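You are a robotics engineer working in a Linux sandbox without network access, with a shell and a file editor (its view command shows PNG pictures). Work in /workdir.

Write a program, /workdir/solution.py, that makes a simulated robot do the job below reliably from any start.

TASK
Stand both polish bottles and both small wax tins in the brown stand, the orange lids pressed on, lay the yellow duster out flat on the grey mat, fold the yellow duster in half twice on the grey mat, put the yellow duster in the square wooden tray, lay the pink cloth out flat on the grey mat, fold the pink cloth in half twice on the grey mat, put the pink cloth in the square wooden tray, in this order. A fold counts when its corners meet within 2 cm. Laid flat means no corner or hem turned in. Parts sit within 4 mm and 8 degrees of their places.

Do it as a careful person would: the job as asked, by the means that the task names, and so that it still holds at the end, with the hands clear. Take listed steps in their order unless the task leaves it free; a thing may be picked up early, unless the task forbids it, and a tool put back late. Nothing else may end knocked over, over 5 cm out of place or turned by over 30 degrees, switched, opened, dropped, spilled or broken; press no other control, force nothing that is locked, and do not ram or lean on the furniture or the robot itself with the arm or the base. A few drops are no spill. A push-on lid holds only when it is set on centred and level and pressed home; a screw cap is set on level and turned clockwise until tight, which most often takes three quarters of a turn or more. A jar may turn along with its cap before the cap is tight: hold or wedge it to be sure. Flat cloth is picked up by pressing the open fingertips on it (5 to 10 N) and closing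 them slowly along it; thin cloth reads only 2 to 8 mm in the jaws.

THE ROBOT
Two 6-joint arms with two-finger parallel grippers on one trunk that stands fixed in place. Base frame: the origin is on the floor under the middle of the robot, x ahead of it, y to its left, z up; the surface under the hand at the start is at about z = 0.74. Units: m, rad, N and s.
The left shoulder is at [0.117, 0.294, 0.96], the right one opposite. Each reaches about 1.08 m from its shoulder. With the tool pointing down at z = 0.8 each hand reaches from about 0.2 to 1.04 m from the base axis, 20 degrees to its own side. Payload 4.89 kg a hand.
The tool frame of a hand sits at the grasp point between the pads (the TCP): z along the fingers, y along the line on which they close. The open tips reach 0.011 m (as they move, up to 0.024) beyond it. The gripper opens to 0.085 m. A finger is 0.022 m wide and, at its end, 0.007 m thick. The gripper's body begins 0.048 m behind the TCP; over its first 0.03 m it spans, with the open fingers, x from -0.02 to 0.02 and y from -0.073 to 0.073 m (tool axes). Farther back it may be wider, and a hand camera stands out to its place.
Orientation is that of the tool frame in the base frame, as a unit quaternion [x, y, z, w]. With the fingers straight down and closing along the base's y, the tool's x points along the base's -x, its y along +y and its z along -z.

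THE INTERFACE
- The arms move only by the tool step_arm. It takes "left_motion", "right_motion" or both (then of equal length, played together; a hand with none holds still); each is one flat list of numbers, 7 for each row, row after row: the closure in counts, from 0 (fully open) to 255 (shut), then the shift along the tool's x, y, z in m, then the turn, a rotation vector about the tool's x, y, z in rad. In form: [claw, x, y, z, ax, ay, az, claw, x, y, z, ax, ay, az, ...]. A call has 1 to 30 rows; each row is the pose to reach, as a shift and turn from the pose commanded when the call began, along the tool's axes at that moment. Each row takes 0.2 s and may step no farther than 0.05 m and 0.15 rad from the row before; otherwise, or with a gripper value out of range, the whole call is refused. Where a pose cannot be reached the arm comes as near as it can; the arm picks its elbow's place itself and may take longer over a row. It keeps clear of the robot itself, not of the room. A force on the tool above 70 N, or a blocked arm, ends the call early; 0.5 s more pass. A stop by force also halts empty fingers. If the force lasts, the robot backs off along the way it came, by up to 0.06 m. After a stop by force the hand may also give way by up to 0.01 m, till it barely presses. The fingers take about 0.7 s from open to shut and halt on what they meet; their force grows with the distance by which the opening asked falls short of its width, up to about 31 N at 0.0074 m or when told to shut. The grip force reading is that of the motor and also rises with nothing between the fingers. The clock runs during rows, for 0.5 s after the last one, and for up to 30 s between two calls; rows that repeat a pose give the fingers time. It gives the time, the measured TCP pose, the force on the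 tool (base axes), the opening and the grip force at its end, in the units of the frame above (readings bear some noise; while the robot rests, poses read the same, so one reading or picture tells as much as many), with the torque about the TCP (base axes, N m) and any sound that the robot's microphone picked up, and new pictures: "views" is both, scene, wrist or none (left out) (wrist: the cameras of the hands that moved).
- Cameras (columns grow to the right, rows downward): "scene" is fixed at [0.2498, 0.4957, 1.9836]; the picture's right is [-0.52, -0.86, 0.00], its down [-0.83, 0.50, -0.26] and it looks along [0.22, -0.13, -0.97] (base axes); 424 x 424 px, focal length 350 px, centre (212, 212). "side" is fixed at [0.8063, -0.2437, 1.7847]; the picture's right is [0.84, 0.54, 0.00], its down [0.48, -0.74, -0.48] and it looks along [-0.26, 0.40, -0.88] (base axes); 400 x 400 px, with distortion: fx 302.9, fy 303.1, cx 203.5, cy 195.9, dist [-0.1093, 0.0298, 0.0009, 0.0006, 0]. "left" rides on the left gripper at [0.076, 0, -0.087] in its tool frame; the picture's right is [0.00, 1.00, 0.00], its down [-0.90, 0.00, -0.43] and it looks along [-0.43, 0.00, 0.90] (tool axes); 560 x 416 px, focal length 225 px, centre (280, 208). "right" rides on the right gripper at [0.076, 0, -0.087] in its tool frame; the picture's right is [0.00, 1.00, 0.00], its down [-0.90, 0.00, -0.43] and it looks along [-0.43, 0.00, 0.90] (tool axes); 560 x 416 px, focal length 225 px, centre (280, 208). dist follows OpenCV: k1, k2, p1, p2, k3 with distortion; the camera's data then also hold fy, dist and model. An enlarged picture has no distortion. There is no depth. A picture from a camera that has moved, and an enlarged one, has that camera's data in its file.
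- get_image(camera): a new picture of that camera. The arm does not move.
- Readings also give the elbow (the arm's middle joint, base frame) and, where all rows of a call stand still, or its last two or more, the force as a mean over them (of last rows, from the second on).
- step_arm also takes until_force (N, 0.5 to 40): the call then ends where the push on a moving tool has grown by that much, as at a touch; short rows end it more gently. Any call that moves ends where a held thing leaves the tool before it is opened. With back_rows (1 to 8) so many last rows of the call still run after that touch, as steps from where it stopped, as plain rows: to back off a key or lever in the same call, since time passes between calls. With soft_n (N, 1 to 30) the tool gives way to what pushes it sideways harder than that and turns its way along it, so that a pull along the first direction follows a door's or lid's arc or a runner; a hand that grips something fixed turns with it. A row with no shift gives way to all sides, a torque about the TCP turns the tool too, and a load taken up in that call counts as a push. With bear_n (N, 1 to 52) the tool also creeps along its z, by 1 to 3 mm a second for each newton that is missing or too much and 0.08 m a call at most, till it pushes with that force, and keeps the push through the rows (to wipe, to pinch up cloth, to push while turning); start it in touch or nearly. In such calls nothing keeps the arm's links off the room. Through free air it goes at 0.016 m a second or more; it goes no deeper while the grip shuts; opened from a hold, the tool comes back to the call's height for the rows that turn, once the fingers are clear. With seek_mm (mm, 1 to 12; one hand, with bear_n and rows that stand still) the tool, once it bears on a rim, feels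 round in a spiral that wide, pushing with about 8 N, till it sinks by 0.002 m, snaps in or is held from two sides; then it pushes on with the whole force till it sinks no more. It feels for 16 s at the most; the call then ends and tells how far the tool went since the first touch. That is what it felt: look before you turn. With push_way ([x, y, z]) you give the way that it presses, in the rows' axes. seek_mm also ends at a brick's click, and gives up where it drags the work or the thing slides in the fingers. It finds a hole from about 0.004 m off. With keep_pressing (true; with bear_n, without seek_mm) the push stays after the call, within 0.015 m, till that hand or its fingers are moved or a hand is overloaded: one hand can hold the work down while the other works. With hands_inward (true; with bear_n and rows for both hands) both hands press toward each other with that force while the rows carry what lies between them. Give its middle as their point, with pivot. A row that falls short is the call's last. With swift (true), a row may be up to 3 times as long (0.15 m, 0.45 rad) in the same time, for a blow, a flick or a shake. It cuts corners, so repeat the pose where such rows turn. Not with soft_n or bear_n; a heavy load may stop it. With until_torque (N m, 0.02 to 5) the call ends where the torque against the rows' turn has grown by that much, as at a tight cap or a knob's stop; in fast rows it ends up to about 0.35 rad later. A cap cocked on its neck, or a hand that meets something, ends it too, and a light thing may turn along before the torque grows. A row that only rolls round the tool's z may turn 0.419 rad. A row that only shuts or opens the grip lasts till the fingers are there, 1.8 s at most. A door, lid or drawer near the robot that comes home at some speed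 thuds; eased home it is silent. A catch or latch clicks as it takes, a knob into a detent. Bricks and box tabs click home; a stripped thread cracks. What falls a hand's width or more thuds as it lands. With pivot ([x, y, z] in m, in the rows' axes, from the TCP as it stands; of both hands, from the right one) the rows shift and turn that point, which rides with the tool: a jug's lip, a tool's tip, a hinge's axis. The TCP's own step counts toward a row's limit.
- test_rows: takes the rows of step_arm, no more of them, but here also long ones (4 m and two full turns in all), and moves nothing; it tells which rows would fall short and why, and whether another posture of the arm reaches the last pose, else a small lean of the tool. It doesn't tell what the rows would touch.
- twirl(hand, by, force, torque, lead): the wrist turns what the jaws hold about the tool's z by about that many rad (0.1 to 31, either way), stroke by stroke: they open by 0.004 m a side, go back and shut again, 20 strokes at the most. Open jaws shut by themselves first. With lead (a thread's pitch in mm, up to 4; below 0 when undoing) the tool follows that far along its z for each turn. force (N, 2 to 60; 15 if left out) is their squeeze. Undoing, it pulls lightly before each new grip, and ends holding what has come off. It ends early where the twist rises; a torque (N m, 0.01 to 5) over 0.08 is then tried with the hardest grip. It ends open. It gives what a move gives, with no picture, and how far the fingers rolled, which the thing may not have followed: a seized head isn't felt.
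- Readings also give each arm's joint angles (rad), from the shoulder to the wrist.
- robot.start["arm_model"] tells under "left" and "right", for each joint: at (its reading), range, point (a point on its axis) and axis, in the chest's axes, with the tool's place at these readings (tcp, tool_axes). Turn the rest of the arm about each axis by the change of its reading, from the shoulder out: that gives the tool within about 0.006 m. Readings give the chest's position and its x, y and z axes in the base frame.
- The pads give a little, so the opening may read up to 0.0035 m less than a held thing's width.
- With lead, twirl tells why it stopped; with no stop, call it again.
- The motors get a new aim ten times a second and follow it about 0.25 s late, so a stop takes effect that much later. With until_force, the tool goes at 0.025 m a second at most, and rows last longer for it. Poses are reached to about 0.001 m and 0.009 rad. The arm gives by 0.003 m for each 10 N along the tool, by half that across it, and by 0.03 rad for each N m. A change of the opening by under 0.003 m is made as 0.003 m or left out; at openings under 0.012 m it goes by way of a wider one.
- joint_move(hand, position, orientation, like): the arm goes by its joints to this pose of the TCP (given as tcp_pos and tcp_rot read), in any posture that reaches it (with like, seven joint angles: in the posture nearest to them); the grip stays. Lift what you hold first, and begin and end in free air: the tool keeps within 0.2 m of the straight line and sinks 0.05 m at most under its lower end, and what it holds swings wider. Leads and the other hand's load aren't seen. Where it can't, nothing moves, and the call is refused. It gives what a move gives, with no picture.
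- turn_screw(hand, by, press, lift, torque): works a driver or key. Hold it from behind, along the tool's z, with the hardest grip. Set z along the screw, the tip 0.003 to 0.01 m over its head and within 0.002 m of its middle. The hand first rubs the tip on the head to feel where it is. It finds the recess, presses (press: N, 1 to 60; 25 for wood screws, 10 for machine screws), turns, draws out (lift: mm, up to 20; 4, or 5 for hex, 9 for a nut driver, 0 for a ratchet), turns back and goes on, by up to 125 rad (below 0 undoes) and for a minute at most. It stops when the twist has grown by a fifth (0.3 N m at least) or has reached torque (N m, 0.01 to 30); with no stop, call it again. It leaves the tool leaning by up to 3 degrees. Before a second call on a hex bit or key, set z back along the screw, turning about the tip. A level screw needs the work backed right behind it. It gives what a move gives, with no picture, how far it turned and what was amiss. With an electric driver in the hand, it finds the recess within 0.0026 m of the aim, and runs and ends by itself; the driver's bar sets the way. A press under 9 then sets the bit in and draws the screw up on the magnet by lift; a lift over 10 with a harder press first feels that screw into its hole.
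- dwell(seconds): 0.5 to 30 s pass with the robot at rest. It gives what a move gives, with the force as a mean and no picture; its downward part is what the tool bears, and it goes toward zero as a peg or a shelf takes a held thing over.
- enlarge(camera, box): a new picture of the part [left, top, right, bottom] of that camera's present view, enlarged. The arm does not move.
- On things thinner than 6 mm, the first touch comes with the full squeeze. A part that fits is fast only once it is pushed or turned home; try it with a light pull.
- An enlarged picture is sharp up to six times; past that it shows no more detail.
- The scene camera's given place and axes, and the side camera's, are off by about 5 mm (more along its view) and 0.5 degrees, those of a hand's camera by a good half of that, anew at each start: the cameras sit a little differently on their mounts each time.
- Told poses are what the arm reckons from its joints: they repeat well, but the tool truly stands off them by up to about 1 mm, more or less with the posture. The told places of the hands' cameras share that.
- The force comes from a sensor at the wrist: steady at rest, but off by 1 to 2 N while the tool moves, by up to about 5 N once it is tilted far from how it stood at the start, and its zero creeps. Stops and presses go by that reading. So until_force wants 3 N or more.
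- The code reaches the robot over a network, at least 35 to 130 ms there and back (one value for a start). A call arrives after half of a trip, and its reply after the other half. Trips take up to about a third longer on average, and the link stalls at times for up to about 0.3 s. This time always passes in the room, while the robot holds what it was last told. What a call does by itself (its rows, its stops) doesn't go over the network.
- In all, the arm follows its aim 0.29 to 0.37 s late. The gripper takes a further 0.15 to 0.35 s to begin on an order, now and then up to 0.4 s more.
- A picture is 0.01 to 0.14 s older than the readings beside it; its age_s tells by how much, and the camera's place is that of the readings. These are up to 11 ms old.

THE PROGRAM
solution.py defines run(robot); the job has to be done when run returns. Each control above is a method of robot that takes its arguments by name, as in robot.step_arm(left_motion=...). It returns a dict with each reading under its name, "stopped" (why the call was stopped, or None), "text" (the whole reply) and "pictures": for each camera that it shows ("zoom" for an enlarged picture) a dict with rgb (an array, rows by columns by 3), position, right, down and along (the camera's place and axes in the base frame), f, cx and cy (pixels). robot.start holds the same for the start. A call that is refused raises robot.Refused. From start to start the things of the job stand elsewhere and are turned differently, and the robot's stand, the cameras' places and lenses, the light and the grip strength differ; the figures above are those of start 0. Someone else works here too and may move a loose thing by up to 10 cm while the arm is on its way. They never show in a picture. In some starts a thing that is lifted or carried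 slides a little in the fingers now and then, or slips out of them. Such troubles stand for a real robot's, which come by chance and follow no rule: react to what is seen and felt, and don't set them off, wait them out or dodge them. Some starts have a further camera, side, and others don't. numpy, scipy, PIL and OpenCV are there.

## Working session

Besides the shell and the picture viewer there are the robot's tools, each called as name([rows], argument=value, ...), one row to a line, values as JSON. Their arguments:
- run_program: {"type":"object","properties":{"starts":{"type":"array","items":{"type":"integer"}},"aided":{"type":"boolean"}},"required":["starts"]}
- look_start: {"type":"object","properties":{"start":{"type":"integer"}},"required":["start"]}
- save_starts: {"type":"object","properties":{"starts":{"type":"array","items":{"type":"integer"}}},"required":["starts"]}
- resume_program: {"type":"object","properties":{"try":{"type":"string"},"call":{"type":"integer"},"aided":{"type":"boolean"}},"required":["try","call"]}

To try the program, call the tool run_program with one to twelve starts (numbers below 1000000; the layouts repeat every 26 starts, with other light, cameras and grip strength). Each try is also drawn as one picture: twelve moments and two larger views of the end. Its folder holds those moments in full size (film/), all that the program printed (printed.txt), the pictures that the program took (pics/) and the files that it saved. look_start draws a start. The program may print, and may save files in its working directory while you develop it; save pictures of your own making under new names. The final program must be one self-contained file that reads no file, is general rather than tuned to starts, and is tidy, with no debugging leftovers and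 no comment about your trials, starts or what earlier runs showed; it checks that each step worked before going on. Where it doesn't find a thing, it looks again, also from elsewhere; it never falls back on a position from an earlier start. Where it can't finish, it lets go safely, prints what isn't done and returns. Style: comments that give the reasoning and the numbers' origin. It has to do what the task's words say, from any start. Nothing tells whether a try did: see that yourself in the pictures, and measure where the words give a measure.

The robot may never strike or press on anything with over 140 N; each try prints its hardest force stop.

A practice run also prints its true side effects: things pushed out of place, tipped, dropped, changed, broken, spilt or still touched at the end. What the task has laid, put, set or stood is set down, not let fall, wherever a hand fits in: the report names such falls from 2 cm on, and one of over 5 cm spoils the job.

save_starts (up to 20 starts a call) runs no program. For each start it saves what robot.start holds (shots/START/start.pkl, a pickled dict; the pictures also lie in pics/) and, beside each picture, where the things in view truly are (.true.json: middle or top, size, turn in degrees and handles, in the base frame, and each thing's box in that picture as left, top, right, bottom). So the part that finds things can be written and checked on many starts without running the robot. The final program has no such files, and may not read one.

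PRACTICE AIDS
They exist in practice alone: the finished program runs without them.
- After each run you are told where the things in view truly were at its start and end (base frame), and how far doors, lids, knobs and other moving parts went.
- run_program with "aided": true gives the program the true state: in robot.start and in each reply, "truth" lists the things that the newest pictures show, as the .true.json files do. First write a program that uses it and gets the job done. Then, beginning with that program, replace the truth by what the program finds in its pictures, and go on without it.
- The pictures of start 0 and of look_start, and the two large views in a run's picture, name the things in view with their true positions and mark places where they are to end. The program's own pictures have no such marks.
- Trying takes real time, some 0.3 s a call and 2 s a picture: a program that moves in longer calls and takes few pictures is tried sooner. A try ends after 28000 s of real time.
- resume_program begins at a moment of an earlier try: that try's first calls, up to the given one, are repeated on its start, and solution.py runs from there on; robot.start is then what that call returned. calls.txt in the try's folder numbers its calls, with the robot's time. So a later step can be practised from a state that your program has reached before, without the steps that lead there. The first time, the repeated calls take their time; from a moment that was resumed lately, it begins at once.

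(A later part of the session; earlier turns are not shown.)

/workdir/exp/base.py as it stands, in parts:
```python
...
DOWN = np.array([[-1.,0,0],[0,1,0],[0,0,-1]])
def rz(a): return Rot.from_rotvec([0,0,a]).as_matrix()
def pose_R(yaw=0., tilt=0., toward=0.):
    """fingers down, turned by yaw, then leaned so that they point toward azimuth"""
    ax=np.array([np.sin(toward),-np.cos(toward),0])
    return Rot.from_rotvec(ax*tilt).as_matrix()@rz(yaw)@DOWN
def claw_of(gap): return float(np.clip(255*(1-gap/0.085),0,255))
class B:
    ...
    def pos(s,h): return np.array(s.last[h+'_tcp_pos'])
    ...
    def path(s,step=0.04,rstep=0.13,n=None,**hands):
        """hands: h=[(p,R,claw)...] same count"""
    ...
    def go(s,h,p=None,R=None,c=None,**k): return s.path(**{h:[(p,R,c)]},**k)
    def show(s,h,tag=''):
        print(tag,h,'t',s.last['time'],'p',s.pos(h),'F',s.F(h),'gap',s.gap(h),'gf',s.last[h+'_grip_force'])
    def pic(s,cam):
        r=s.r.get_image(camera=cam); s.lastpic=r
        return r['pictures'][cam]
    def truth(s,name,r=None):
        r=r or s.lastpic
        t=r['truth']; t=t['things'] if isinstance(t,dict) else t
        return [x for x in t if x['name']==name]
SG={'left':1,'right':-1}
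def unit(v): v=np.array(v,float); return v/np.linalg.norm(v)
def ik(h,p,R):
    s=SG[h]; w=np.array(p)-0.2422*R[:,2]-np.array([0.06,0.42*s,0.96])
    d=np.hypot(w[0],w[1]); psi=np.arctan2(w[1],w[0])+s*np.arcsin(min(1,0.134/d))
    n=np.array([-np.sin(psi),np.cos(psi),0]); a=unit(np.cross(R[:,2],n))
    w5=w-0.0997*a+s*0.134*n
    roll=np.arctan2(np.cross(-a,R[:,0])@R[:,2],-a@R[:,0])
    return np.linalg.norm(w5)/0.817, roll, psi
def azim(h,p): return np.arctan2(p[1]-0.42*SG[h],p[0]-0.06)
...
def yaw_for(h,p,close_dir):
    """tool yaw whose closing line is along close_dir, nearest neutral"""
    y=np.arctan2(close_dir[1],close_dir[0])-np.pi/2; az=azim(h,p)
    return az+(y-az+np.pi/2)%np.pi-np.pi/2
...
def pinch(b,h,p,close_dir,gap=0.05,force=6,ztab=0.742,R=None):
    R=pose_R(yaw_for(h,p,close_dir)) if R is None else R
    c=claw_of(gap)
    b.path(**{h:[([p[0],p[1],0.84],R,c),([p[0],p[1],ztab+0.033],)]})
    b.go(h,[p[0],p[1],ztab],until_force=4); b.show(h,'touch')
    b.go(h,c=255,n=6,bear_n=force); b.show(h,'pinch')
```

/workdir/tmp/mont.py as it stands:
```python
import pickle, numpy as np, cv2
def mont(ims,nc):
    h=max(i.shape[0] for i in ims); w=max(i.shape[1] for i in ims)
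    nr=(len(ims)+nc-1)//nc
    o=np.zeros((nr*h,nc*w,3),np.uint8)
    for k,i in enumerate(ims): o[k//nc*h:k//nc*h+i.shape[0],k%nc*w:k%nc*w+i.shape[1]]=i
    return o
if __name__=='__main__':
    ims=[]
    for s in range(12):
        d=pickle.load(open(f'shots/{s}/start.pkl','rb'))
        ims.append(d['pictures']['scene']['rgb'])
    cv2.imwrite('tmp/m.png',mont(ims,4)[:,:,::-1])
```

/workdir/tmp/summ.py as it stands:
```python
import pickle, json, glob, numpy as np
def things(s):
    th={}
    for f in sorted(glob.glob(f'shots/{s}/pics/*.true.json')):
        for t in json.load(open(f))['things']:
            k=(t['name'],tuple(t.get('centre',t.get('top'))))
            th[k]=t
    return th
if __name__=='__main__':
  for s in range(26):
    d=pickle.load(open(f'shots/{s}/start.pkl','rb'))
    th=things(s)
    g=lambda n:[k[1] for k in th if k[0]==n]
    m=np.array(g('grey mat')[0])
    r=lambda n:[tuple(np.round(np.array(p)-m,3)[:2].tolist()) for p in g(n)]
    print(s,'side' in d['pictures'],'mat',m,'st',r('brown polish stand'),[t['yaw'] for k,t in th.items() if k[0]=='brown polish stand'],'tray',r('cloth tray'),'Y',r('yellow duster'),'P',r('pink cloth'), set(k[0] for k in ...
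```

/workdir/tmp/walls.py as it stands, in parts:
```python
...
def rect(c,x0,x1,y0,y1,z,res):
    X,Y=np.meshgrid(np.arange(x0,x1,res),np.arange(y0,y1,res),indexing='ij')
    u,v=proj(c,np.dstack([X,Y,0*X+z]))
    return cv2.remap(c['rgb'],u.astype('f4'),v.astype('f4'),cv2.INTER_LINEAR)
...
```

```bash
cd /workdir && cat >> exp/base.py <<'E'
_LOG=open('log.txt','w')
def print(*a):
    _LOG.write(' '.join(str(x) for x in a)+'\n'); _LOG.flush()
def proj(c,P):
    d=np.asarray(P)-c['position']; z=d@c['along']
    return c['cx']+c['f']*(d@c['right'])/z-0.5, c['cy']+c['f']*(d@c['down'])/z-0.5
def unproj(c,u,v,z):
    u=np.asarray(u,float); v=np.asarray(v,float)
    d=c['along']+((u+0.5-c['cx'])/c['f'])[...,None]*c['right']+((v+0.5-c['cy'])/c['f'])[...,None]*c['down']
    return c['position']+d*((z-c['position'][2])/d[...,2])[...,None]
def chroma(rgb,ref):
    l=np.log(cv2.GaussianBlur(rgb.astype('f4'),(0,0),0.7)+2)-np.log(np.array(ref)+2)
    return l[...,0]-l[...,1],l[...,2]-l[...,1],l[...,1]
def cloth_mask(c,ref,name):
    r,b,v=chroma(c['rgb'],ref)
    m=((b<-0.45)&(r>0.05)&(r<0.4)) if name[0]=='y' else ((r>0.3)&(b>0.0))
    m=m.astype('u1')
    if name[0]=='p': m=cv2.morphologyEx(m,cv2.MORPH_CLOSE,np.ones((9,9)))
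    return m
def outline(c,ref,name,near,z=0.745):
    m=cloth_mask(c,ref,name)
    cs,_=cv2.findContours(m,cv2.RETR_EXTERNAL,cv2.CHAIN_APPROX_NONE)
    cs=[k[:,0] for k in cs if cv2.contourArea(k)>800]
    P=[unproj(c,k[:,0],k[:,1],z)[:,:2] for k in cs]
    return min(P,key=lambda p:np.linalg.norm(p.mean(0)-near[:2]))
E
cat > exp/e3.py <<'E'
def views(b,robot,name,tag,c,z=1.08,R=None):
    out=[]
    R=pose_R() if R is None else R
    for dx,dy in [(0,-0.07),(-0.06,0),(0,0.07),(0.05,0),(0,0)]:
        b.go('left',[min(c[0]+dx+0.0,0.83),c[1]+dy,z],R,0)
        r=robot.enlarge(camera='left',box=[110,0,450,252]); out.append(r['pictures']['zoom'])
    pl=b.pic('left'); t=b.truth(name)[0]; print(tag,t)
    pickle.dump(dict(views=out,plain=pl,truth=t,name=name,ref=b.ref),open(f'{tag}.pkl','wb'))
    return pl,t
def run(robot):
    b=B(robot); T=time.time()
    name='yellow duster' if int(round(robot.start['pictures']['scene']['position'][0]*1e4))%2 else 'pink cloth'
    y=b.truth(name,robot.start)[0]; m=np.array(b.truth('grey mat',robot.start)[0]['top'])
    b.go('left',[m[0]-0.1,m[1]+0.1,1.05],pose_R())
    c=b.pic('left'); u,v=proj(c,m+[-0.1,0.1,0]); b.ref=np.median(c['rgb'][int(v)-20:int(v)+20,int(u)-20:int(u)+20].reshape(-1,3),0)
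    c=np.array(y['centre'])
    pl,t=views(b,robot,name,'pile',[c[0],min(c[1],m[1]+0.33)],1.0)
    P=outline(pl,b.ref,name,c,0.75); k=np.argmin(P[:,1]+0.5*P[:,0]); u=unit(P[k]-P.mean(0)); p=P[k]-0.03*u
    for it in range(3):
        R=pose_R(yaw_for('left',p,[-u[1],u[0]]))
        pinch(b,'left',p,None,gap=0.04,ztab=0.74,R=R)
        a=np.array([m[0]-0.2,m[1]-0.15]); d=unit([0.5,1]); hang=0.36 if it==0 else 0.41
        e=a+d*(hang-0.03)
        b.path(left=[([p[0],p[1],0.76+hang],),([*(a-0.03*d),0.76+hang],),([*(a+0.05*d),0.70+hang],),([*e,0.85],),([*(e+0.04*d),0.775],),(None,None,120),([*(e+0.04*d),0.86],)])
        print(b.last['text'].split('\n')[-1]); b.show('left')
        pl,t=views(b,robot,name,f'kite{it}',(a+e)/2+[0.01,0.02],1.15)
        P=outline(pl,b.ref,name,(a+e)/2); k=np.argmin(P@d); near=P[np.linalg.norm(P-P[k],axis=1)<0.04]; u=unit(P[k]-near.mean(0)); p=P[k]-0.03*u
        print('tip',P[k])
    print(time.time()-T, b.last['time'])
E
cat exp/base.py exp/e3.py > solution.py; python3 -c "
import pickle
for s in [0,1,3,5,7,9,12,18,19,23]: print(s,int(round(pickle.load(open(f'shots/{s}/start.pkl','rb'))['pictures']['scene']['position'][0]*1e4))%2)"|tr '\n' ';'
```

```text
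0 0;1 0;3 0;5 0;7 1;9 0;12 0;18 1;19 1;23 1;
```

run_program(starts=[0,3,7,12,18,23], aided=true)

```text
start 0: the program ran to its end; ended at 81 s after 61 calls; force stops 0; side effects: none; picture: runs/006_start0/film.png
truly, at the start (base frame, m): small wax tin middle [0.389, 0.098, 0.758], turned -119.0 degrees; polish bottle middle [0.403, 0.02, 0.783], turned -70.0 degrees; small wax tin middle [0.46, -0.109, 0.758], turned 14.0 degrees; polish bottle middle [0.405, -0.044, 0.783], turned 100.0 degrees; orange tin lid middle [0.504, -0.019, 0.747], turned 24.0 degrees; orange tin lid middle [0.488, 0.121, 0.747], turned 47.0 degrees; yellow duster middle [0.484, 0.774, 0.757], its own corners [[0.518, 0.657, 0.745], [0.52, 0.746, 0.741], [0.417, 0.857, 0.769], [0.557, 0.741, 0.741]], 23% lying open; grey mat top [0.605, 0.405, 0.742], turned -90.0 degrees; cloth tray top [0.791, -0.004, 0.747], turned -91.0 degrees; pink cloth middle [0.738, 0.828, 0.761], its own corners [[0.747, 0.925, 0.741], [0.729, 0.854, 0.741], [0.682, 0.793, 0.783], [0.725, 0.887, 0.741]], 23% lying open; brown polish stand middle [0.59, -0.006, 0.755], turned -90.0 degrees; square wooden tray middle [0.791, -0.004, 0.757], turned -91.0 degrees
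truly, at the end (base frame, m): small wax tin middle [0.389, 0.098, 0.758], turned -119.0 degrees; polish bottle middle [0.403, 0.02, 0.783], turned -70.0 degrees; small wax tin middle [0.46, -0.109, 0.758], turned 14.0 degrees; polish bottle middle [0.405, -0.044, 0.783], turned 100.0 degrees; orange tin lid middle [0.504, -0.019, 0.747], turned 24.0 degrees; orange tin lid middle [0.488, 0.121, 0.747], turned 47.0 degrees; yellow duster middle [0.484, 0.774, 0.757], its own corners [[0.518, 0.657, 0.745], [0.52, 0.746, 0.741], [0.417, 0.857, 0.769], [0.557, 0.741, 0.741]], 23% lying open; grey mat top [0.605, 0.405, 0.742], turned -90.0 degrees; cloth tray top [0.791, -0.004, 0.747], turned -91.0 degrees; pink cloth middle [0.557, 0.505, 0.751], its own corners [[0.555, 0.305, 0.743], [0.473, 0.459, 0.77], [0.584, 0.594, 0.769], [0.428, 0.512, 0.743]], 46% lying open; brown polish stand middle [0.59, -0.006, 0.755], turned -90.0 degrees; square wooden tray middle [0.791, -0.004, 0.757], turned -91.0 degrees

start 3: the program ran to its end; ended at 85 s after 61 calls; force stops 0; side effects: none; picture: runs/006_start3/film.png
truly, at the start (base frame, m): small wax tin middle [0.399, -0.076, 0.758], turned 14.0 degrees; polish bottle middle [0.44, -0.148, 0.783], turned -51.0 degrees; small wax tin middle [0.496, -0.044, 0.758], turned -74.0 degrees; polish bottle middle [0.378, 0.015, 0.783], turned -159.0 degrees; orange tin lid middle [0.344, -0.177, 0.747], turned -64.0 degrees; orange tin lid middle [0.494, 0.054, 0.747], turned -16.0 degrees; yellow duster middle [0.465, 0.808, 0.759], its own corners [[0.449, 0.692, 0.742], [0.496, 0.772, 0.741], [0.451, 0.917, 0.759], [0.423, 0.727, 0.76]], 19% lying open; grey mat top [0.605, 0.355, 0.742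], turned -90.0 degrees; cloth tray top [0.776, -0.075, 0.747], turned -86.0 degrees; pink cloth middle [0.734, 0.73, 0.763], its own corners [[0.707, 0.823, 0.741], [0.712, 0.777, 0.741], [0.723, 0.674, 0.783], [0.68, 0.757, 0.741]], 24% lying open; brown polish stand middle [0.59, -0.056, 0.755], turned -90.0 degrees; square wooden tray middle [0.776, -0.075, 0.757], turned -86.0 degrees
truly, at the end (base frame, m): small wax tin middle [0.399, -0.076, 0.758], turned 14.0 degrees; polish bottle middle [0.44, -0.148, 0.783], turned -51.0 degrees; small wax tin middle [0.496, -0.044, 0.758], turned -74.0 degrees; polish bottle middle [0.378, 0.015, 0.783], turned -159.0 degrees; orange tin lid middle [0.344, -0.177, 0.747], turned -64.0 degrees; orange tin lid middle [0.494, 0.054, 0.747], turned -16.0 degrees; yellow duster middle [0.465, 0.808, 0.759], its own corners [[0.449, 0.692, 0.742], [0.496, 0.772, 0.741], [0.451, 0.917, 0.759], [0.423, 0.727, 0.76]], 19% lying open; grey mat top [0.605, 0.355, 0.742], turned -90.0 degrees; cloth tray top [0.776, -0.075, 0.747], turned -86.0 degrees; pink cloth middle [0.568, 0.504, 0.751], its own corners [[0.505, 0.337, 0.757], [0.562, 0.451, 0.743], [0.601, 0.538, 0.764], [0.537, 0.472, 0.759]], 36% lying open; brown polish stand middle [0.59, -0.056, 0.755], turned -90.0 degrees; square wooden tray middle [0.776, -0.075, 0.757], turned -86.0 degrees

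start 7: the program ran to its end; ended at 100 s after 61 calls; force stops 0; side effects: none; picture: runs/006_start7/film.png
truly, at the start (base frame, m): small wax tin middle [0.45, -0.382, 0.758], turned -83.0 degrees; polish bottle middle [0.452, -0.454, 0.783], turned -134.0 degrees; small wax tin middle [0.537, -0.423, 0.758], turned -38.0 degrees; polish bottle middle [0.537, -0.301, 0.783], turned 8.0 degrees; orange tin lid middle [0.409, -0.283, 0.747], turned 174.0 degrees; orange tin lid middle [0.506, -0.524, 0.747], turned -77.0 degrees; yellow duster middle [0.509, 0.414, 0.761], its own corners [[0.48, 0.311, 0.741], [0.542, 0.38, 0.741], [0.491, 0.513, 0.774], [0.463, 0.331, 0.741]], 18% lying open; grey mat top [0.655, 0.005, 0.742], turned -90.0 degrees; cloth tray top [0.836, -0.401, 0.747], turned -89.0 degrees; pink cloth middle [0.767, 0.444, 0.759], its own corners [[0.737, 0.523, 0.741], [0.754, 0.45, 0.741], [0.733, 0.389, 0.78], [0.72, 0.513, 0.741]], 24% lying open; brown polish stand middle [0.64, -0.406, 0.755], turned -90.0 degrees; square wooden tray middle [0.836, -0.401, 0.757], turned -89.0 degrees
truly, at the end (base frame, m): small wax tin middle [0.45, -0.382, 0.758], turned -83.0 degrees; polish bottle middle [0.452, -0.454, 0.783], turned -134.0 degrees; small wax tin middle [0.537, -0.423, 0.758], turned -38.0 degrees; polish bottle middle [0.537, -0.301, 0.783], turned 8.0 degrees; orange tin lid middle [0.409, -0.283, 0.747], turned 174.0 degrees; orange tin lid middle [0.506, -0.524, 0.747], turned -77.0 degrees; yellow duster middle [0.585, 0.07, 0.75], its own corners [[0.495, -0.108, 0.743], [0.566, 0.057, 0.745], [0.613, 0.234, 0.763], [0.569, -0.008, 0.749]], 46% lying open; grey mat top [0.655, 0.005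, 0.742], turned -90.0 degrees; cloth tray top [0.836, -0.401, 0.747], turned -89.0 degrees; pink cloth middle [0.767, 0.444, 0.759], its own corners [[0.737, 0.523, 0.741], [0.754, 0.45, 0.741], [0.733, 0.389, 0.78], [0.72, 0.513, 0.741]], 24% lying open; brown polish stand middle [0.64, -0.406, 0.755], turned -90.0 degrees; square wooden tray middle [0.836, -0.401, 0.757], turned -89.0 degrees

start 12: the program ran to its end; ended at 101 s after 61 calls; force stops 0; side effects: none; picture: runs/006_start12/film.png
truly, at the start (base frame, m): small wax tin middle [0.452, -0.115, 0.758], turned 175.0 degrees; polish bottle middle [0.393, 0.013, 0.783], turned 75.0 degrees; small wax tin middle [0.317, -0.019, 0.758], turned -101.0 degrees; polish bottle middle [0.469, -0.026, 0.783], turned 19.0 degrees; orange tin lid middle [0.349, 0.095, 0.747], turned -157.0 degrees; orange tin lid middle [0.457, 0.097, 0.747], turned -76.0 degrees; yellow duster middle [0.37, 0.821, 0.762], its own corners [[0.392, 0.708, 0.745], [0.414, 0.798, 0.741], [0.325, 0.917, 0.75], [0.376, 0.735, 0.763]], 18% lying open; grey mat top [0.555, 0.405, 0.742], turned -90.0 degrees; cloth tray top [0.73, 0.013, 0.747], turned -88.0 degrees; pink cloth middle [0.698, 0.807, 0.764], its own corners [[0.702, 0.903, 0.741], [0.675, 0.827, 0.741], [0.677, 0.761, 0.785], [0.678, 0.872, 0.757]], 20% lying open; brown polish stand middle [0.54, -0.006, 0.755], turned -90.0 degrees; square wooden tray middle [0.73, 0.013, 0.757], turned -88.0 degrees
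truly, at the end (base frame, m): small wax tin middle [0.452, -0.115, 0.758], turned 175.0 degrees; polish bottle middle [0.393, 0.013, 0.783], turned 75.0 degrees; small wax tin middle [0.317, -0.019, 0.758], turned -101.0 degrees; polish bottle middle [0.469, -0.026, 0.783], turned 19.0 degrees; orange tin lid middle [0.349, 0.095, 0.747], turned -157.0 degrees; orange tin lid middle [0.457, 0.097, 0.747], turned -76.0 degrees; yellow duster middle [0.37, 0.821, 0.762], its own corners [[0.392, 0.708, 0.745], [0.414, 0.798, 0.741], [0.325, 0.917, 0.75], [0.376, 0.735, 0.763]], 18% lying open; grey mat top [0.555, 0.405, 0.742], turned -90.0 degrees; cloth tray top [0.73, 0.013, 0.747], turned -88.0 degrees; pink cloth middle [0.467, 0.501, 0.751], its own corners [[0.413, 0.312, 0.749], [0.472, 0.462, 0.743], [0.531, 0.588, 0.76], [0.483, 0.427, 0.77]], 34% lying open; brown polish stand middle [0.54, -0.006, 0.755], turned -90.0 degrees; square wooden tray middle [0.73, 0.013, 0.757], turned -88.0 degrees

start 18: the program ran to its end; ended at 102 s after 61 calls; force stops 0; side effects: none; picture: runs/006_start18/film.png
truly, at the start (base frame, m): small wax tin middle [0.496, -0.166, 0.758], turned 7.0 degrees; polish bottle middle [0.589, -0.111, 0.783], turned -119.0 degrees; small wax tin middle [0.612, 0.012, 0.758], turned -80.0 degrees; polish bottle middle [0.545, 0.015, 0.783], turned 46.0 degrees; orange tin lid middle [0.591, 0.088, 0.748], turned 171.0 degrees; orange tin lid middle [0.466, -0.049, 0.747], turned 78.0 degrees; yellow duster middle [0.565, 0.773, 0.762], its own corners [[0.572, 0.663, 0.749], [0.6, 0.751, 0.741], [0.549, 0.862, 0.777], [0.548, 0.691, 0.759]], 18% lying open; grey mat top [0.705, 0.355, 0.742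], turned -90.0 degrees; cloth tray top [0.886, -0.06, 0.747], turned -95.0 degrees; pink cloth middle [0.769, 0.784, 0.757], its own corners [[0.785, 0.863, 0.741], [0.773, 0.782, 0.741], [0.705, 0.761, 0.777], [0.73, 0.875, 0.744]], 28% lying open; brown polish stand middle [0.69, -0.056, 0.755], turned -90.0 degrees; square wooden tray middle [0.886, -0.06, 0.757], turned -95.0 degrees
truly, at the end (base frame, m): small wax tin middle [0.496, -0.166, 0.758], turned 7.0 degrees; polish bottle middle [0.589, -0.111, 0.783], turned -119.0 degrees; small wax tin middle [0.612, 0.012, 0.758], turned -80.0 degrees; polish bottle middle [0.545, 0.015, 0.783], turned 46.0 degrees; orange tin lid middle [0.591, 0.088, 0.748], turned 171.0 degrees; orange tin lid middle [0.466, -0.049, 0.747], turned 78.0 degrees; yellow duster middle [0.604, 0.418, 0.75], its own corners [[0.565, 0.34, 0.747], [0.549, 0.258, 0.743], [0.521, 0.391, 0.756], [0.713, 0.582, 0.769]], 45% lying open; grey mat top [0.705, 0.355, 0.742], turned -90.0 degrees; cloth tray top [0.886, -0.06, 0.747], turned -95.0 degrees; pink cloth middle [0.769, 0.784, 0.757], its own corners [[0.785, 0.863, 0.741], [0.773, 0.782, 0.741], [0.705, 0.761, 0.777], [0.73, 0.875, 0.744]], 29% lying open; brown polish stand middle [0.69, -0.056, 0.755], turned -90.0 degrees; square wooden tray middle [0.886, -0.06, 0.757], turned -95.0 degrees

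start 23: the program crashed; ended at 50 s after 33 calls; force stops 0; side effects: duster is still touched; picture: runs/006_start23/film.png
truly, at the start (base frame, m): small wax tin middle [0.543, -0.519, 0.758], turned -15.0 degrees; polish bottle middle [0.432, -0.474, 0.783], turned -84.0 degrees; small wax tin middle [0.519, -0.347, 0.758], turned 102.0 degrees; polish bottle middle [0.611, -0.454, 0.783], turned 12.0 degrees; orange tin lid middle [0.436, -0.389, 0.747], turned -170.0 degrees; orange tin lid middle [0.481, -0.258, 0.747], turned -164.0 degrees; yellow duster middle [0.558, 0.522, 0.758], its own corners [[0.612, 0.409, 0.748], [0.603, 0.505, 0.741], [0.487, 0.594, 0.763], [0.57, 0.444, 0.753]], 18% lying open; grey mat top [0.705, 0.055, 0.742], turned -90.0 degrees; cloth tray top [0.9, -0.344, 0.747], turned -91.0 degrees; pink cloth middle [0.799, 0.434, 0.761], its own corners [[0.854, 0.52, 0.741], [0.811, 0.45, 0.741], [0.776, 0.403, 0.782], [0.764, 0.533, 0.742]], 28% lying open; brown polish stand middle [0.69, -0.356, 0.755], turned -90.0 degrees
truly, at the end (base frame, m): small wax tin middle [0.543, -0.519, 0.758], turned -15.0 degrees; polish bottle middle [0.432, -0.474, 0.783], turned -84.0 degrees; small wax tin middle [0.519, -0.347, 0.758], turned 102.0 degrees; polish bottle middle [0.611, -0.454, 0.783], turned 12.0 degrees; orange tin lid middle [0.436, -0.389, 0.747], turned -170.0 degrees; orange tin lid middle [0.481, -0.258, 0.747], turned -164.0 degrees; yellow duster middle [0.507, 0.008, 1.032], its own corners [[0.484, 0.042, 0.976], [0.493, 0.004, 0.845], [0.423, 0.044, 0.985], [0.507, -0.034, 1.115]], 13% lying open; grey mat top [0.705, 0.055, 0.742], turned -90.0 degrees; cloth tray top [0.9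, -0.344, 0.747], turned -91.0 degrees; pink cloth middle [0.799, 0.434, 0.761], its own corners [[0.854, 0.52, 0.741], [0.811, 0.45, 0.741], [0.776, 0.403, 0.782], [0.764, 0.533, 0.742]], 28% lying open; brown polish stand middle [0.69, -0.356, 0.755], turned -90.0 degrees
Traceback (most recent call last):
  File "solution.py", line 140, in run
    b.path(left=[([p[0],p[1],0.76+hang],),([*(a-0.03*d),0.76+hang],),([*(a+0.05*d),0.70+hang],),([*e,0.85],),([*(e+0.04*d),0.775],),(None,None,120),([*(e+0.04*d),0.86],)])
    ~~~~~~^^^^^^^^^^^^^^^^^^^^^^^^^^^^^^^^^^^^^^^^^^^^^^^^^^^^^^^^^^^^^^^^^^^^^^^^^^^^^^^^^^^^^^^^^^^^^^^^^^^^^^^^^^^^^^^^^^^^^^^^^^^^^^^^^^^^^^^^^^^^^^^^^^^^^^^^^^^^^^^^^
  File "solution.py", line 52, in path
    s.call(**{h+'_motion':s.rows(h,seq[h][a:a+30]) for h in hands},**kw)
    ~~~~~~^^^^^^^^^^^^^^^^^^^^^^^^^^^^^^^^^^^^^^^^^^^^^^^^^^^^^^^^^^^^^^
  File "solution.py", line 24, in call
    s.last=s.r.step_arm(**k)
           ~~~~~~~~~~~~^^^^^
Refused: row 1 steps farther than a row can; nothing moved
```

```bash
cd /workdir/runs; ls 006_start0; grep -h -v "^  stopped: stopped in row . (left hand): the force on the tool ch" 006_start7/log.txt | cut -c1-330
```

```text
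calls.txt
film
film.png
kite0.pkl
kite1.pkl
kite2.pkl
log.txt
pics
pile.pkl
printed.txt
solution.py
pile {'name': 'yellow duster', 'centre': [0.509, 0.414, 0.761], 'corners': [[0.458, 0.342, 0.741], [0.506, 0.315, 0.745], [0.567, 0.459, 0.778], [0.491, 0.513, 0.774]], 'top_z': 0.802, 'own_corners': [[0.48, 0.311, 0.741], [0.542, 0.38, 0.741], [0.491, 0.513, 0.774], [0.463, 0.331, 0.741]], 'lies_open': 0.18}
touch left t 13.9 p [0.4914 0.3395 0.7665] F [ 0.  -0.1  3.1] gap 0.04 gf 0.5
pinch left t 21.8 p [0.4918 0.3396 0.7683] F [-1.6 -0.2  6.5] gap 0.0075 gf 8.3
chest axes: [[1.0, 0.0, 0.0], [0.0, 1.0, 0.0], [0.0, 0.0, 1.0]]
 left t 32.0 p [0.6209 0.1855 0.86  ] F [-0.1  0.6 -0.4] gap 0.0447 gf 0.1
kite0 {'name': 'yellow duster', 'centre': [0.583, 0.139, 0.757], 'corners': [[0.53, 0.044, 0.75], [0.63, 0.041, 0.743], [0.656, 0.197, 0.762], [0.572, 0.223, 0.776]], 'top_z': 0.8, 'own_corners': [[0.643, 0.166, 0.765], [0.582, 0.008, 0.765], [0.647, 0.062, 0.743], [0.602, 0.171, 0.785]], 'lies_open': 0.26}
tip [0.5879 0.0138]
touch left t 45.4 p [0.5869 0.0452 0.7668] F [-0.3  0.1  1.7] gap 0.0403 gf 0.5
pinch left t 53.2 p [0.5867 0.0443 0.7682] F [-1.4  0.8  7.4] gap 0.0049 gf 3.5
chest axes: [[1.0, 0.0, 0.0], [0.0, 1.0, 0.0], [0.0, 0.0, 1.0]]
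 left t 63.0 p [0.6424 0.2301 0.8605] F [-0.3 -0.2 -0.1] gap 0.0447 gf 0.0
kite1 {'name': 'yellow duster', 'centre': [0.553, 0.131, 0.751], 'corners': [[0.427, 0.038, 0.767], [0.522, -0.009, 0.746], [0.671, 0.228, 0.747], [0.628, 0.274, 0.75]], 'top_z': 0.78, 'own_corners': [[0.643, 0.089, 0.743], [0.66, 0.239, 0.768], [0.495, 0.003, 0.746], [0.533, -0.009, 0.744]], 'lies_open': 0.35}
tip [ 0.5055 -0.001 ]
touch left t 75.7 p [0.5298 0.0175 0.7677] F [ 0.  -0.2  1.8] gap 0.0403 gf 0.1
pinch left t 82.8 p [0.5297 0.0179 0.7711] F [0.7 0.6 5.4] gap 0.0072 gf 7.5
chest axes: [[1.0, 0.0, 0.0], [0.0, 1.0, 0.0], [0.0, 0.0, 1.0]]
 left t 92.0 p [0.6432 0.2307 0.8606] F [-0.2  0.1 -0.4] gap 0.0452 gf 0.0
kite2 {'name': 'yellow duster', 'centre': [0.585, 0.07, 0.75], 'corners': [[0.454, 0.043, 0.747], [0.495, -0.108, 0.743], [0.665, 0.223, 0.75], [0.613, 0.234, 0.763]], 'top_z': 0.782, 'own_corners': [[0.495, -0.108, 0.743], [0.566, 0.057, 0.745], [0.613, 0.234, 0.763], [0.569, -0.008, 0.749]], 'lies_open': 0.46}
tip [ 0.4968 -0.1044]
261.65555477142334 100.1
```

```bash
cd /workdir; cat > tmp/v3.py <<'E'
import sys; sys.path.insert(0,'tmp')
from walls import *
from mont import mont
out=[]
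for s in [0,3,7,12,18]:
    for tag in ['kite0','kite1','kite2']:
        d=pickle.load(open(f'runs/006_start{s}/{tag}.pkl','rb')); c=d['views'][-1]; t=d['truth']; m=t['centre']
        im=rect(c,m[0]-.2,m[0]+.2,m[1]-.22,m[1]+.22,0.745,0.00135).copy()
        for p in t['own_corners']: cv2.circle(im,(int((p[1]-m[1]+.22)/.00135),int((p[0]-m[0]+.2)/.00135)),3,(0,255,255),-1)
        out.append(im)
out=[out[i*3+j] for j in range(3) for i in range(5)]
cv2.imwrite('tmp/m.png',mont(out,5)[:,:,::-1])
E
python3 tmp/v3.py; grep -h "^pinch" runs/006_*/log.txt | awk '{print $4,$(NF-2),$NF}' | tr '\n' ';'
```

```text
15.6 0.0028 30.2;40.6 0.0025 30.6;64.6 0.0025 30.0;21.2 0.0064 7.0;53.0 0.0045 2.5;82.7 0.0045 7.5;22.6 0.0084 8.7;51.1 0.0061 24.0;81.1 0.0019 31.4;21.7 0.0076 4.8;44.2 0.0064 4.3;17.7 0.0032 26.7;42.9 0.0023 27.2;67.2 0.0023 23.4;21.8 0.0075 8.3;53.2 0.0049 3.5;82.8 0.0072 7.5;
```

View /workdir/tmp/m.png

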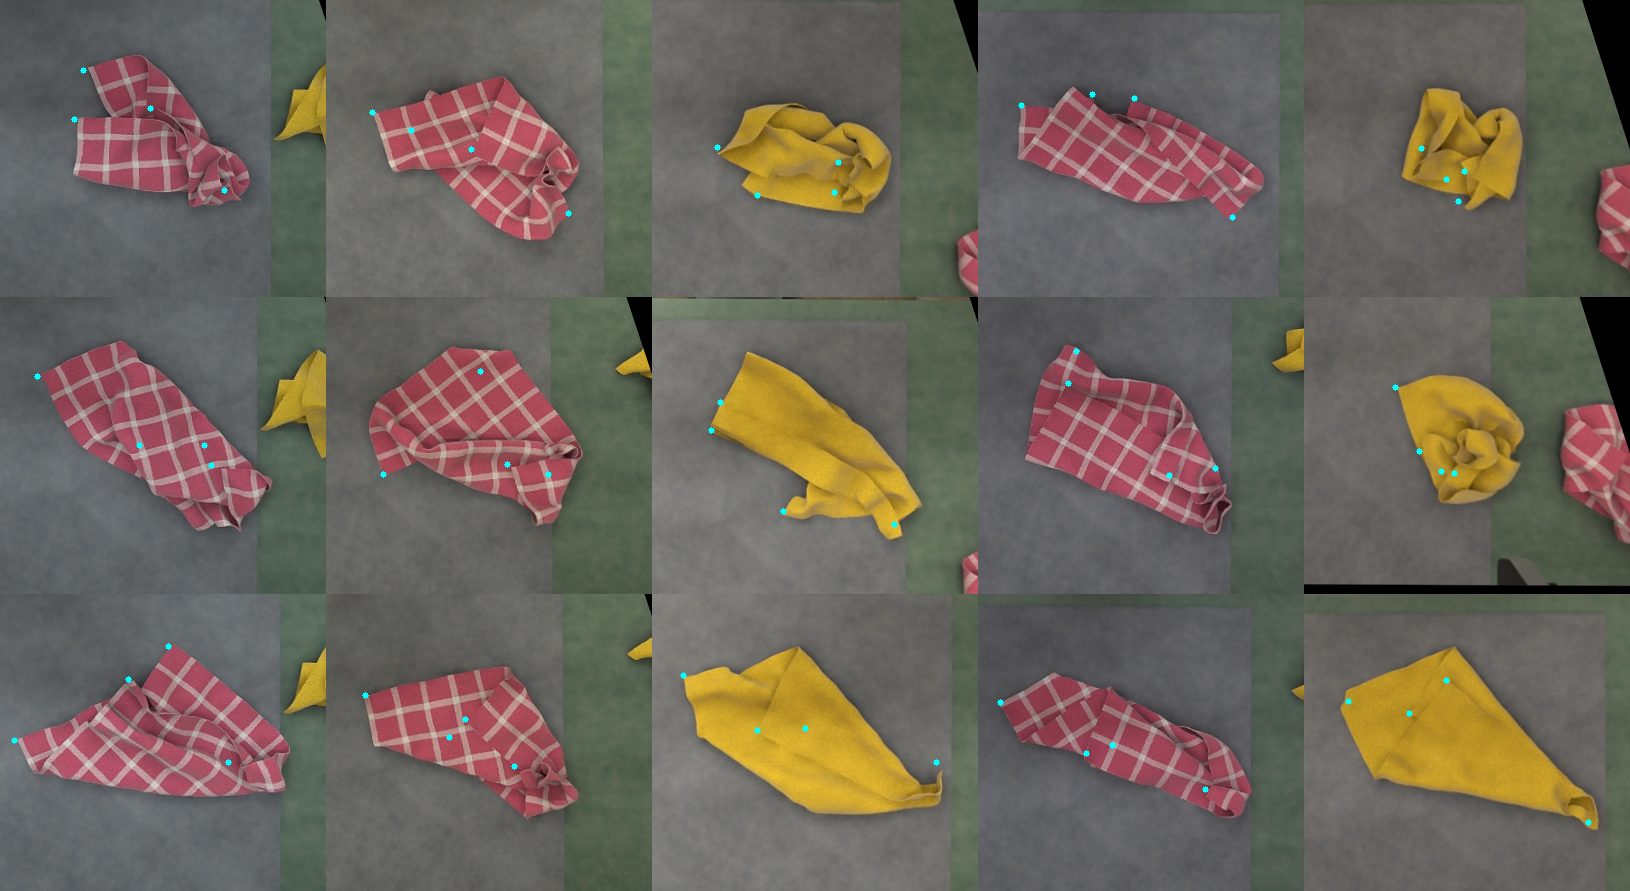

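```bash
cd /workdir && cat >> exp/base.py <<'E'
STD=('time','left_','right_','chest','left joints','right joints','pictures')
def _call(s,**k):
    s.last=s.r.step_arm(**k)
    ex=[l for l in s.last['text'].split('\n') if not l.startswith(STD) and 'changed by as much' not in l]
    if ex: print('  !!',s.last['time'],ex)
    return s.last
B.call=_call
def psi_of(h,p):
    d=np.hypot(p[0]-0.06,p[1]-0.42*SG[h]); return azim(h,p)+SG[h]*np.arcsin(min(1,0.134/d))
def plane_R(h,p,tilt,roll):
    """tool in the arm's plane, leaning outward by tilt, wrist rolled by roll"""
    return rz(psi_of(h,p))@Rot.from_rotvec([0,-tilt,0]).as_matrix()@DOWN@rz(roll)
def state(b,h):
    p,R=b.pos(h),b.R(h); st,roll,psi=ik(h,p,R)
    z=R[:,2]; tilt=np.arctan2(z@[np.cos(psi),np.sin(psi),0],-z[2])
    if abs(roll)>2.9: roll=abs(roll)*np.sign(b.last[h+'_joint angles'][6])*(1 if h=='right' else -1)
    return np.array([*p,tilt,roll])
def glide(b,step=0.045,**hands):
    """waypoints (x,y,z,tilt,roll[,claw])"""
    kw={k:hands.pop(k) for k in list(hands) if k not in('left','right')}
    cur={h:np.array([*state(b,h),b.claw[h]]) for h in hands}; out={h:[] for h in hands}
    for i in range(len(next(iter(hands.values())))):
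        tg={h:np.array([cur[h][j] if j>=len(hands[h][i]) or hands[h][i][j] is None else hands[h][i][j] for j in range(6)],float) for h in hands}
        n=1
        while True:
            seq={h:[cur[h]+(tg[h]-cur[h])*k/n for k in range(n+1)] for h in hands}
            Rs={h:[plane_R(h,q[:3],q[3],q[4]) for q in seq[h]] for h in hands}
            w=max(max(np.linalg.norm(seq[h][k+1][:3]-seq[h][k][:3])/step,Rot.from_matrix(Rs[h][k].T@Rs[h][k+1]).magnitude()/0.135) for h in hands for k in range(n))
            if w<=1: break
            n=max(n+1,int(n*min(w,8)))
        for h in hands:
            out[h]+=[(q[:3],R,q[5]) for q,R in zip(seq[h][1:],Rs[h][1:])]; cur[h]=tg[h]
    for h in hands:
        w=max(ik(h,p,R)[0] for p,R,c in out[h])
        if w>0.99: print('  reach',h,w)
    b.path(step=0.049,rstep=0.145,**out,**kw)
    for h in hands:
        if np.linalg.norm(b.pos(h)-cur[h][:3])>0.01: print('  SHORT',h,b.pos(h),cur[h])
def other(h): return 'left' if h=='right' else 'right'
def pinch2(b,h,p,R,gap=0.04,force=6,n=3,z=0.742):
    c=claw_of(gap)
    b.path(**{h:[([p[0],p[1],0.83],R,c),([p[0],p[1],z+0.035],)]})
    b.go(h,[p[0],p[1],z],until_force=4); b.show(h,'touch')
    b.go(h,c=255,n=n,bear_n=force); b.show(h,'pinch')
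    b.go(h,b.pos(h)+[0,0,0.02]); b.show(h,'lifted')
E
cat > exp/e4.py <<'E'
def run(robot):
    b=B(robot); T=time.time()
    name='yellow duster' if int(round(robot.start['pictures']['scene']['position'][0]*1e4))%2 else 'pink cloth'
    y=b.truth(name,robot.start)[0]; m=np.array(b.truth('grey mat',robot.start)[0]['top'])
    print(name, state(b,'left'),state(b,'right'))
    c=np.array(y['centre']); p=c[:2]+[-0.01,-0.04]
    pinch2(b,'left',p,pose_R(yaw_for('left',p,[1,0])),z=0.745,force=4)
    W=np.array([min(max(m[0]+0.05,0.62),0.72),max(m[1]-0.15,0)])
    rad={h:np.array([np.cos(psi_of(h,W)),np.sin(psi_of(h,W))]) for h in SG}
    t=unit(np.array([[0,-1],[1,0]])@(rad['left']+rad['right']))
    TI=1.15; TOP=1.36
    def viewpose(h): return [*(W-0.2*rad[h]),1.05,TI-0.3,2.9*SG[h],0]
    glide(b,left=[(*b.pos('left')[:2],1.0),(*W,TOP,0.8,0)],right=[(None,None,1.1),viewpose('right')])
    h='left'
    for it in range(3):
        o=other(h)
        robot.dwell(seconds=1)
        b.pic(o); tr=b.truth(name)[0]; oc=np.array(tr['own_corners']); print('hang',it,b.pos(h),oc-b.pos(h))
        k=np.argmin(oc[:,2]); tip=oc[k]; g=tip+[0,0,0.025]
        glide(b,**{o:[(*(g[:2]-0.08*rad[o]),g[2]+0.02,TI,None,0),(*g,TI),(None,None,None,None,None,255),(None,),(None,)]})
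        b.show(o,'grab'); b.pic(o)
        L=np.linalg.norm(tip-b.pos(h))-0.03
        d=0.5*(L if it==2 else L-0.08)
        glide(b,**{h:[(*(W+SG[h]*d*t*0.8),1.25,0.8),(*(W+SG[h]*d*t),1.15,0.8)],o:[(*(W+SG[o]*d*t*0.8),1.1,1.0,2.0*SG[o]),(*(W+SG[o]*d*t),1.15,0.8,0)]})
        b.show(h,'level'); b.show(o,'level')
        b.pic('side'); print(b.truth(name))
        if it==2: break
        glide(b,**{h:[(None,None,None,None,None,0),(None,),(*(W-0.2*rad[h]),1.2),viewpose(h)],o:[(None,),(None,),(None,None,1.25),(*W,TOP,1.1,0)]})
        h=o
    # triangle
    n=np.array([t[1],-t[0]]); C=m[:2]+[-0.1,-0.02]
    glide(b,**{h:[(*(C+0.08*n+SG[h]*d*t),0.97,0.6),(*(C-0.1*n+SG[h]*d*t),0.83,0.5),(*(C-0.14*n+SG[h]*d*t),0.785,0.5),(None,None,None,None,None,100),(None,None,0.9),(*(C+0.02*SG[h]*t+(h=='right')*-0.35*t),1.1,0,0,0)] for h in SG})
    b.pic('left'); tr=b.truth(name)[0]; print(tr)
    oc=np.array(tr['own_corners']); ap=oc[np.argsort(oc[:,:2]@n)[-2:]].mean(0)[:2]; p=ap-0.05*n
    pinch2(b,'left',p,pose_R(yaw_for('left',p,t)),gap=0.03,force=4)
    b.go('left',b.pos('left')+[0,0,0.08]); b.pic('side'); print(b.truth(name)); 
    b.path(left=[([*(p-0.15*n),0.93],),([*(p-0.3*n),0.85],),([*(p-0.34*n),0.78],),(None,None,100),([*(p-0.34*n),0.9],),([*(C-0.1*n),1.15],pose_R(),0)])
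    b.pic('left'); print(b.truth(name))
    print(time.time()-T, b.last['time'])
E
cat exp/base.py exp/e4.py > solution.py
```

```text
(no output)
```

run_program(starts=[0,7,18,1], aided=true)

```text
start 0: the program ran to its end; ended at 89 s after 36 calls; force stops 0; side effects: buffing cloth is still touched; picture: runs/007_start0/film.png
truly, at the start (base frame, m): small wax tin middle [0.389, 0.098, 0.758], turned -119.0 degrees; polish bottle middle [0.403, 0.02, 0.783], turned -70.0 degrees; small wax tin middle [0.46, -0.109, 0.758], turned 14.0 degrees; polish bottle middle [0.405, -0.044, 0.783], turned 100.0 degrees; orange tin lid middle [0.504, -0.019, 0.747], turned 24.0 degrees; orange tin lid middle [0.488, 0.121, 0.747], turned 47.0 degrees; yellow duster middle [0.484, 0.774, 0.757], its own corners [[0.518, 0.657, 0.745], [0.52, 0.746, 0.741], [0.417, 0.857, 0.769], [0.557, 0.741, 0.741]], 23% lying open; grey mat top [0.605, 0.405, 0.742], turned -90.0 degrees; cloth tray top [0.791, -0.004, 0.747], turned -91.0 degrees; pink cloth middle [0.738, 0.828, 0.761], its own corners [[0.747, 0.925, 0.741], [0.729, 0.854, 0.741], [0.682, 0.793, 0.783], [0.725, 0.887, 0.741]], 23% lying open; brown polish stand middle [0.59, -0.006, 0.755], turned -90.0 degrees; square wooden tray middle [0.791, -0.004, 0.757], turned -91.0 degrees
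truly, at the end (base frame, m): small wax tin middle [0.389, 0.098, 0.758], turned -119.0 degrees; polish bottle middle [0.403, 0.02, 0.783], turned -70.0 degrees; small wax tin middle [0.46, -0.109, 0.758], turned 14.0 degrees; polish bottle middle [0.405, -0.044, 0.783], turned 100.0 degrees; orange tin lid middle [0.504, -0.019, 0.747], turned 24.0 degrees; orange tin lid middle [0.488, 0.121, 0.747], turned 47.0 degrees; yellow duster middle [0.484, 0.774, 0.757], its own corners [[0.518, 0.657, 0.745], [0.52, 0.746, 0.741], [0.417, 0.857, 0.769], [0.557, 0.741, 0.741]], 23% lying open; grey mat top [0.605, 0.405, 0.742], turned -90.0 degrees; cloth tray top [0.791, -0.004, 0.747], turned -91.0 degrees; pink cloth middle [0.479, 0.349, 0.775], its own corners [[0.497, 0.259, 0.828], [0.48, 0.312, 0.745], [0.505, 0.548, 0.747], [0.5, 0.34, 0.744]], 27% lying open; brown polish stand middle [0.59, -0.006, 0.755], turned -90.0 degrees; square wooden tray middle [0.791, -0.004, 0.757], turned -91.0 degrees

start 7: the program ran to its end; ended at 96 s after 36 calls; force stops 0; side effects: duster is still touched; picture: runs/007_start7/film.png
truly, at the start (base frame, m): small wax tin middle [0.45, -0.382, 0.758], turned -83.0 degrees; polish bottle middle [0.452, -0.454, 0.783], turned -134.0 degrees; small wax tin middle [0.537, -0.423, 0.758], turned -38.0 degrees; polish bottle middle [0.537, -0.301, 0.783], turned 8.0 degrees; orange tin lid middle [0.409, -0.283, 0.747], turned 174.0 degrees; orange tin lid middle [0.506, -0.524, 0.747], turned -77.0 degrees; yellow duster middle [0.509, 0.414, 0.761], its own corners [[0.48, 0.311, 0.741], [0.542, 0.38, 0.741], [0.491, 0.513, 0.774], [0.463, 0.331, 0.741]], 18% lying open; grey mat top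 [0.655, 0.005, 0.742], turned -90.0 degrees; cloth tray top [0.836, -0.401, 0.747], turned -89.0 degrees; pink cloth middle [0.767, 0.444, 0.759], its own corners [[0.737, 0.523, 0.741], [0.754, 0.45, 0.741], [0.733, 0.389, 0.78], [0.72, 0.513, 0.741]], 24% lying open; brown polish stand middle [0.64, -0.406, 0.755], turned -90.0 degrees; square wooden tray middle [0.836, -0.401, 0.757], turned -89.0 degrees
truly, at the end (base frame, m): small wax tin middle [0.45, -0.382, 0.758], turned -83.0 degrees; polish bottle middle [0.452, -0.454, 0.783], turned -134.0 degrees; small wax tin middle [0.537, -0.423, 0.758], turned -38.0 degrees; polish bottle middle [0.537, -0.301, 0.783], turned 8.0 degrees; orange tin lid middle [0.409, -0.283, 0.747], turned 174.0 degrees; orange tin lid middle [0.506, -0.524, 0.747], turned -77.0 degrees; yellow duster middle [0.174, -0.141, 0.756], its own corners [[0.225, -0.187, 0.751], [0.185, -0.169, 0.724], [0.156, -0.088, 0.629], [0.196, -0.167, 0.63]], 12% lying open; grey mat top [0.655, 0.005, 0.742], turned -90.0 degrees; cloth tray top [0.836, -0.401, 0.747], turned -89.0 degrees; pink cloth middle [0.767, 0.444, 0.759], its own corners [[0.737, 0.523, 0.741], [0.754, 0.45, 0.741], [0.733, 0.389, 0.78], [0.72, 0.513, 0.741]], 24% lying open; brown polish stand middle [0.64, -0.406, 0.755], turned -90.0 degrees

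start 18: the program ran to its end; ended at 93 s after 36 calls; force stops 0; side effects: duster is still touched; picture: runs/007_start18/film.png
truly, at the start (base frame, m): small wax tin middle [0.496, -0.166, 0.758], turned 7.0 degrees; polish bottle middle [0.589, -0.111, 0.783], turned -119.0 degrees; small wax tin middle [0.612, 0.012, 0.758], turned -80.0 degrees; polish bottle middle [0.545, 0.015, 0.783], turned 46.0 degrees; orange tin lid middle [0.591, 0.088, 0.748], turned 171.0 degrees; orange tin lid middle [0.466, -0.049, 0.747], turned 78.0 degrees; yellow duster middle [0.565, 0.773, 0.762], its own corners [[0.572, 0.663, 0.749], [0.6, 0.751, 0.741], [0.549, 0.862, 0.777], [0.548, 0.691, 0.759]], 18% lying open; grey mat top [0.705, 0.355, 0.742], turned -90.0 degrees; cloth tray top [0.886, -0.06, 0.747], turned -95.0 degrees; pink cloth middle [0.769, 0.784, 0.757], its own corners [[0.785, 0.863, 0.741], [0.773, 0.782, 0.741], [0.705, 0.761, 0.777], [0.73, 0.875, 0.744]], 28% lying open; brown polish stand middle [0.69, -0.056, 0.755], turned -90.0 degrees; square wooden tray middle [0.886, -0.06, 0.757], turned -95.0 degrees
truly, at the end (base frame, m): small wax tin middle [0.496, -0.166, 0.758], turned 7.0 degrees; polish bottle middle [0.589, -0.111, 0.783], turned -119.0 degrees; small wax tin middle [0.612, 0.012, 0.758], turned -80.0 degrees; polish bottle middle [0.545, 0.015, 0.783], turned 46.0 degrees; orange tin lid middle [0.591, 0.088, 0.748], turned 171.0 degrees; orange tin lid middle [0.466, -0.049, 0.747], turned 78.0 degrees; yellow duster middle [0.438, 0.213, 0.751], its own corners [[0.507, 0.287, 0.753], [0.513, 0.175, 0.78], [0.381, 0.299, 0.717], [0.328, 0.224, 0.631]], 22% lying open; grey mat top [0.705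, 0.355, 0.742], turned -90.0 degrees; cloth tray top [0.886, -0.06, 0.747], turned -95.0 degrees; pink cloth middle [0.769, 0.784, 0.757], its own corners [[0.785, 0.863, 0.741], [0.773, 0.782, 0.741], [0.705, 0.761, 0.777], [0.73, 0.875, 0.744]], 28% lying open; brown polish stand middle [0.69, -0.056, 0.755], turned -90.0 degrees; square wooden tray middle [0.886, -0.06, 0.757], turned -95.0 degrees

start 1: the program ran to its end; ended at 102 s after 36 calls; force stops 0; side effects: buffing cloth on the floor; picture: runs/007_start1/film.png
truly, at the start (base frame, m): small wax tin middle [0.49, -0.154, 0.758], turned -113.0 degrees; polish bottle middle [0.591, -0.221, 0.783], turned 154.0 degrees; small wax tin middle [0.478, -0.073, 0.758], turned -165.0 degrees; polish bottle middle [0.575, -0.33, 0.783], turned -5.0 degrees; orange tin lid middle [0.567, -0.112, 0.747], turned -169.0 degrees; orange tin lid middle [0.643, -0.133, 0.747], turned -80.0 degrees; yellow duster middle [0.531, 0.687, 0.758], its own corners [[0.51, 0.57, 0.741], [0.57, 0.651, 0.741], [0.497, 0.799, 0.749], [0.545, 0.599, 0.75]], 20% lying open; grey mat top [0.755, 0.205, 0.742], turned -90.0 degrees; cloth tray top [0.936, -0.217, 0.747], turned -91.0 degrees; pink cloth middle [0.806, 0.578, 0.761], its own corners [[0.834, 0.679, 0.741], [0.806, 0.602, 0.741], [0.798, 0.528, 0.781], [0.788, 0.659, 0.742]], 24% lying open; brown polish stand middle [0.74, -0.206, 0.755], turned -90.0 degrees
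truly, at the end (base frame, m): small wax tin middle [0.49, -0.154, 0.758], turned -113.0 degrees; polish bottle middle [0.591, -0.221, 0.783], turned 154.0 degrees; small wax tin middle [0.478, -0.073, 0.758], turned -165.0 degrees; polish bottle middle [0.575, -0.33, 0.783], turned -5.0 degrees; orange tin lid middle [0.567, -0.112, 0.747], turned -169.0 degrees; orange tin lid middle [0.643, -0.133, 0.747], turned -80.0 degrees; yellow duster middle [0.531, 0.687, 0.758], its own corners [[0.51, 0.57, 0.741], [0.57, 0.651, 0.741], [0.497, 0.799, 0.749], [0.545, 0.599, 0.75]], 20% lying open; grey mat top [0.755, 0.205, 0.742], turned -90.0 degrees; cloth tray top [0.936, -0.217, 0.747], turned -91.0 degrees; pink cloth middle [0.196, 0.142, 0.038], its own corners [[0.317, 0.11, 0.001], [0.114, 0.085, 0.111], [0.18, 0.15, 0.049], [0.214, 0.165, 0.026]], 26% lying open; brown polish stand middle [0.74, -0.206, 0.755], turned -90.0 degrees; square wooden tray middle [0.936, -0.217, 0.757], turned -91.0 degrees
```

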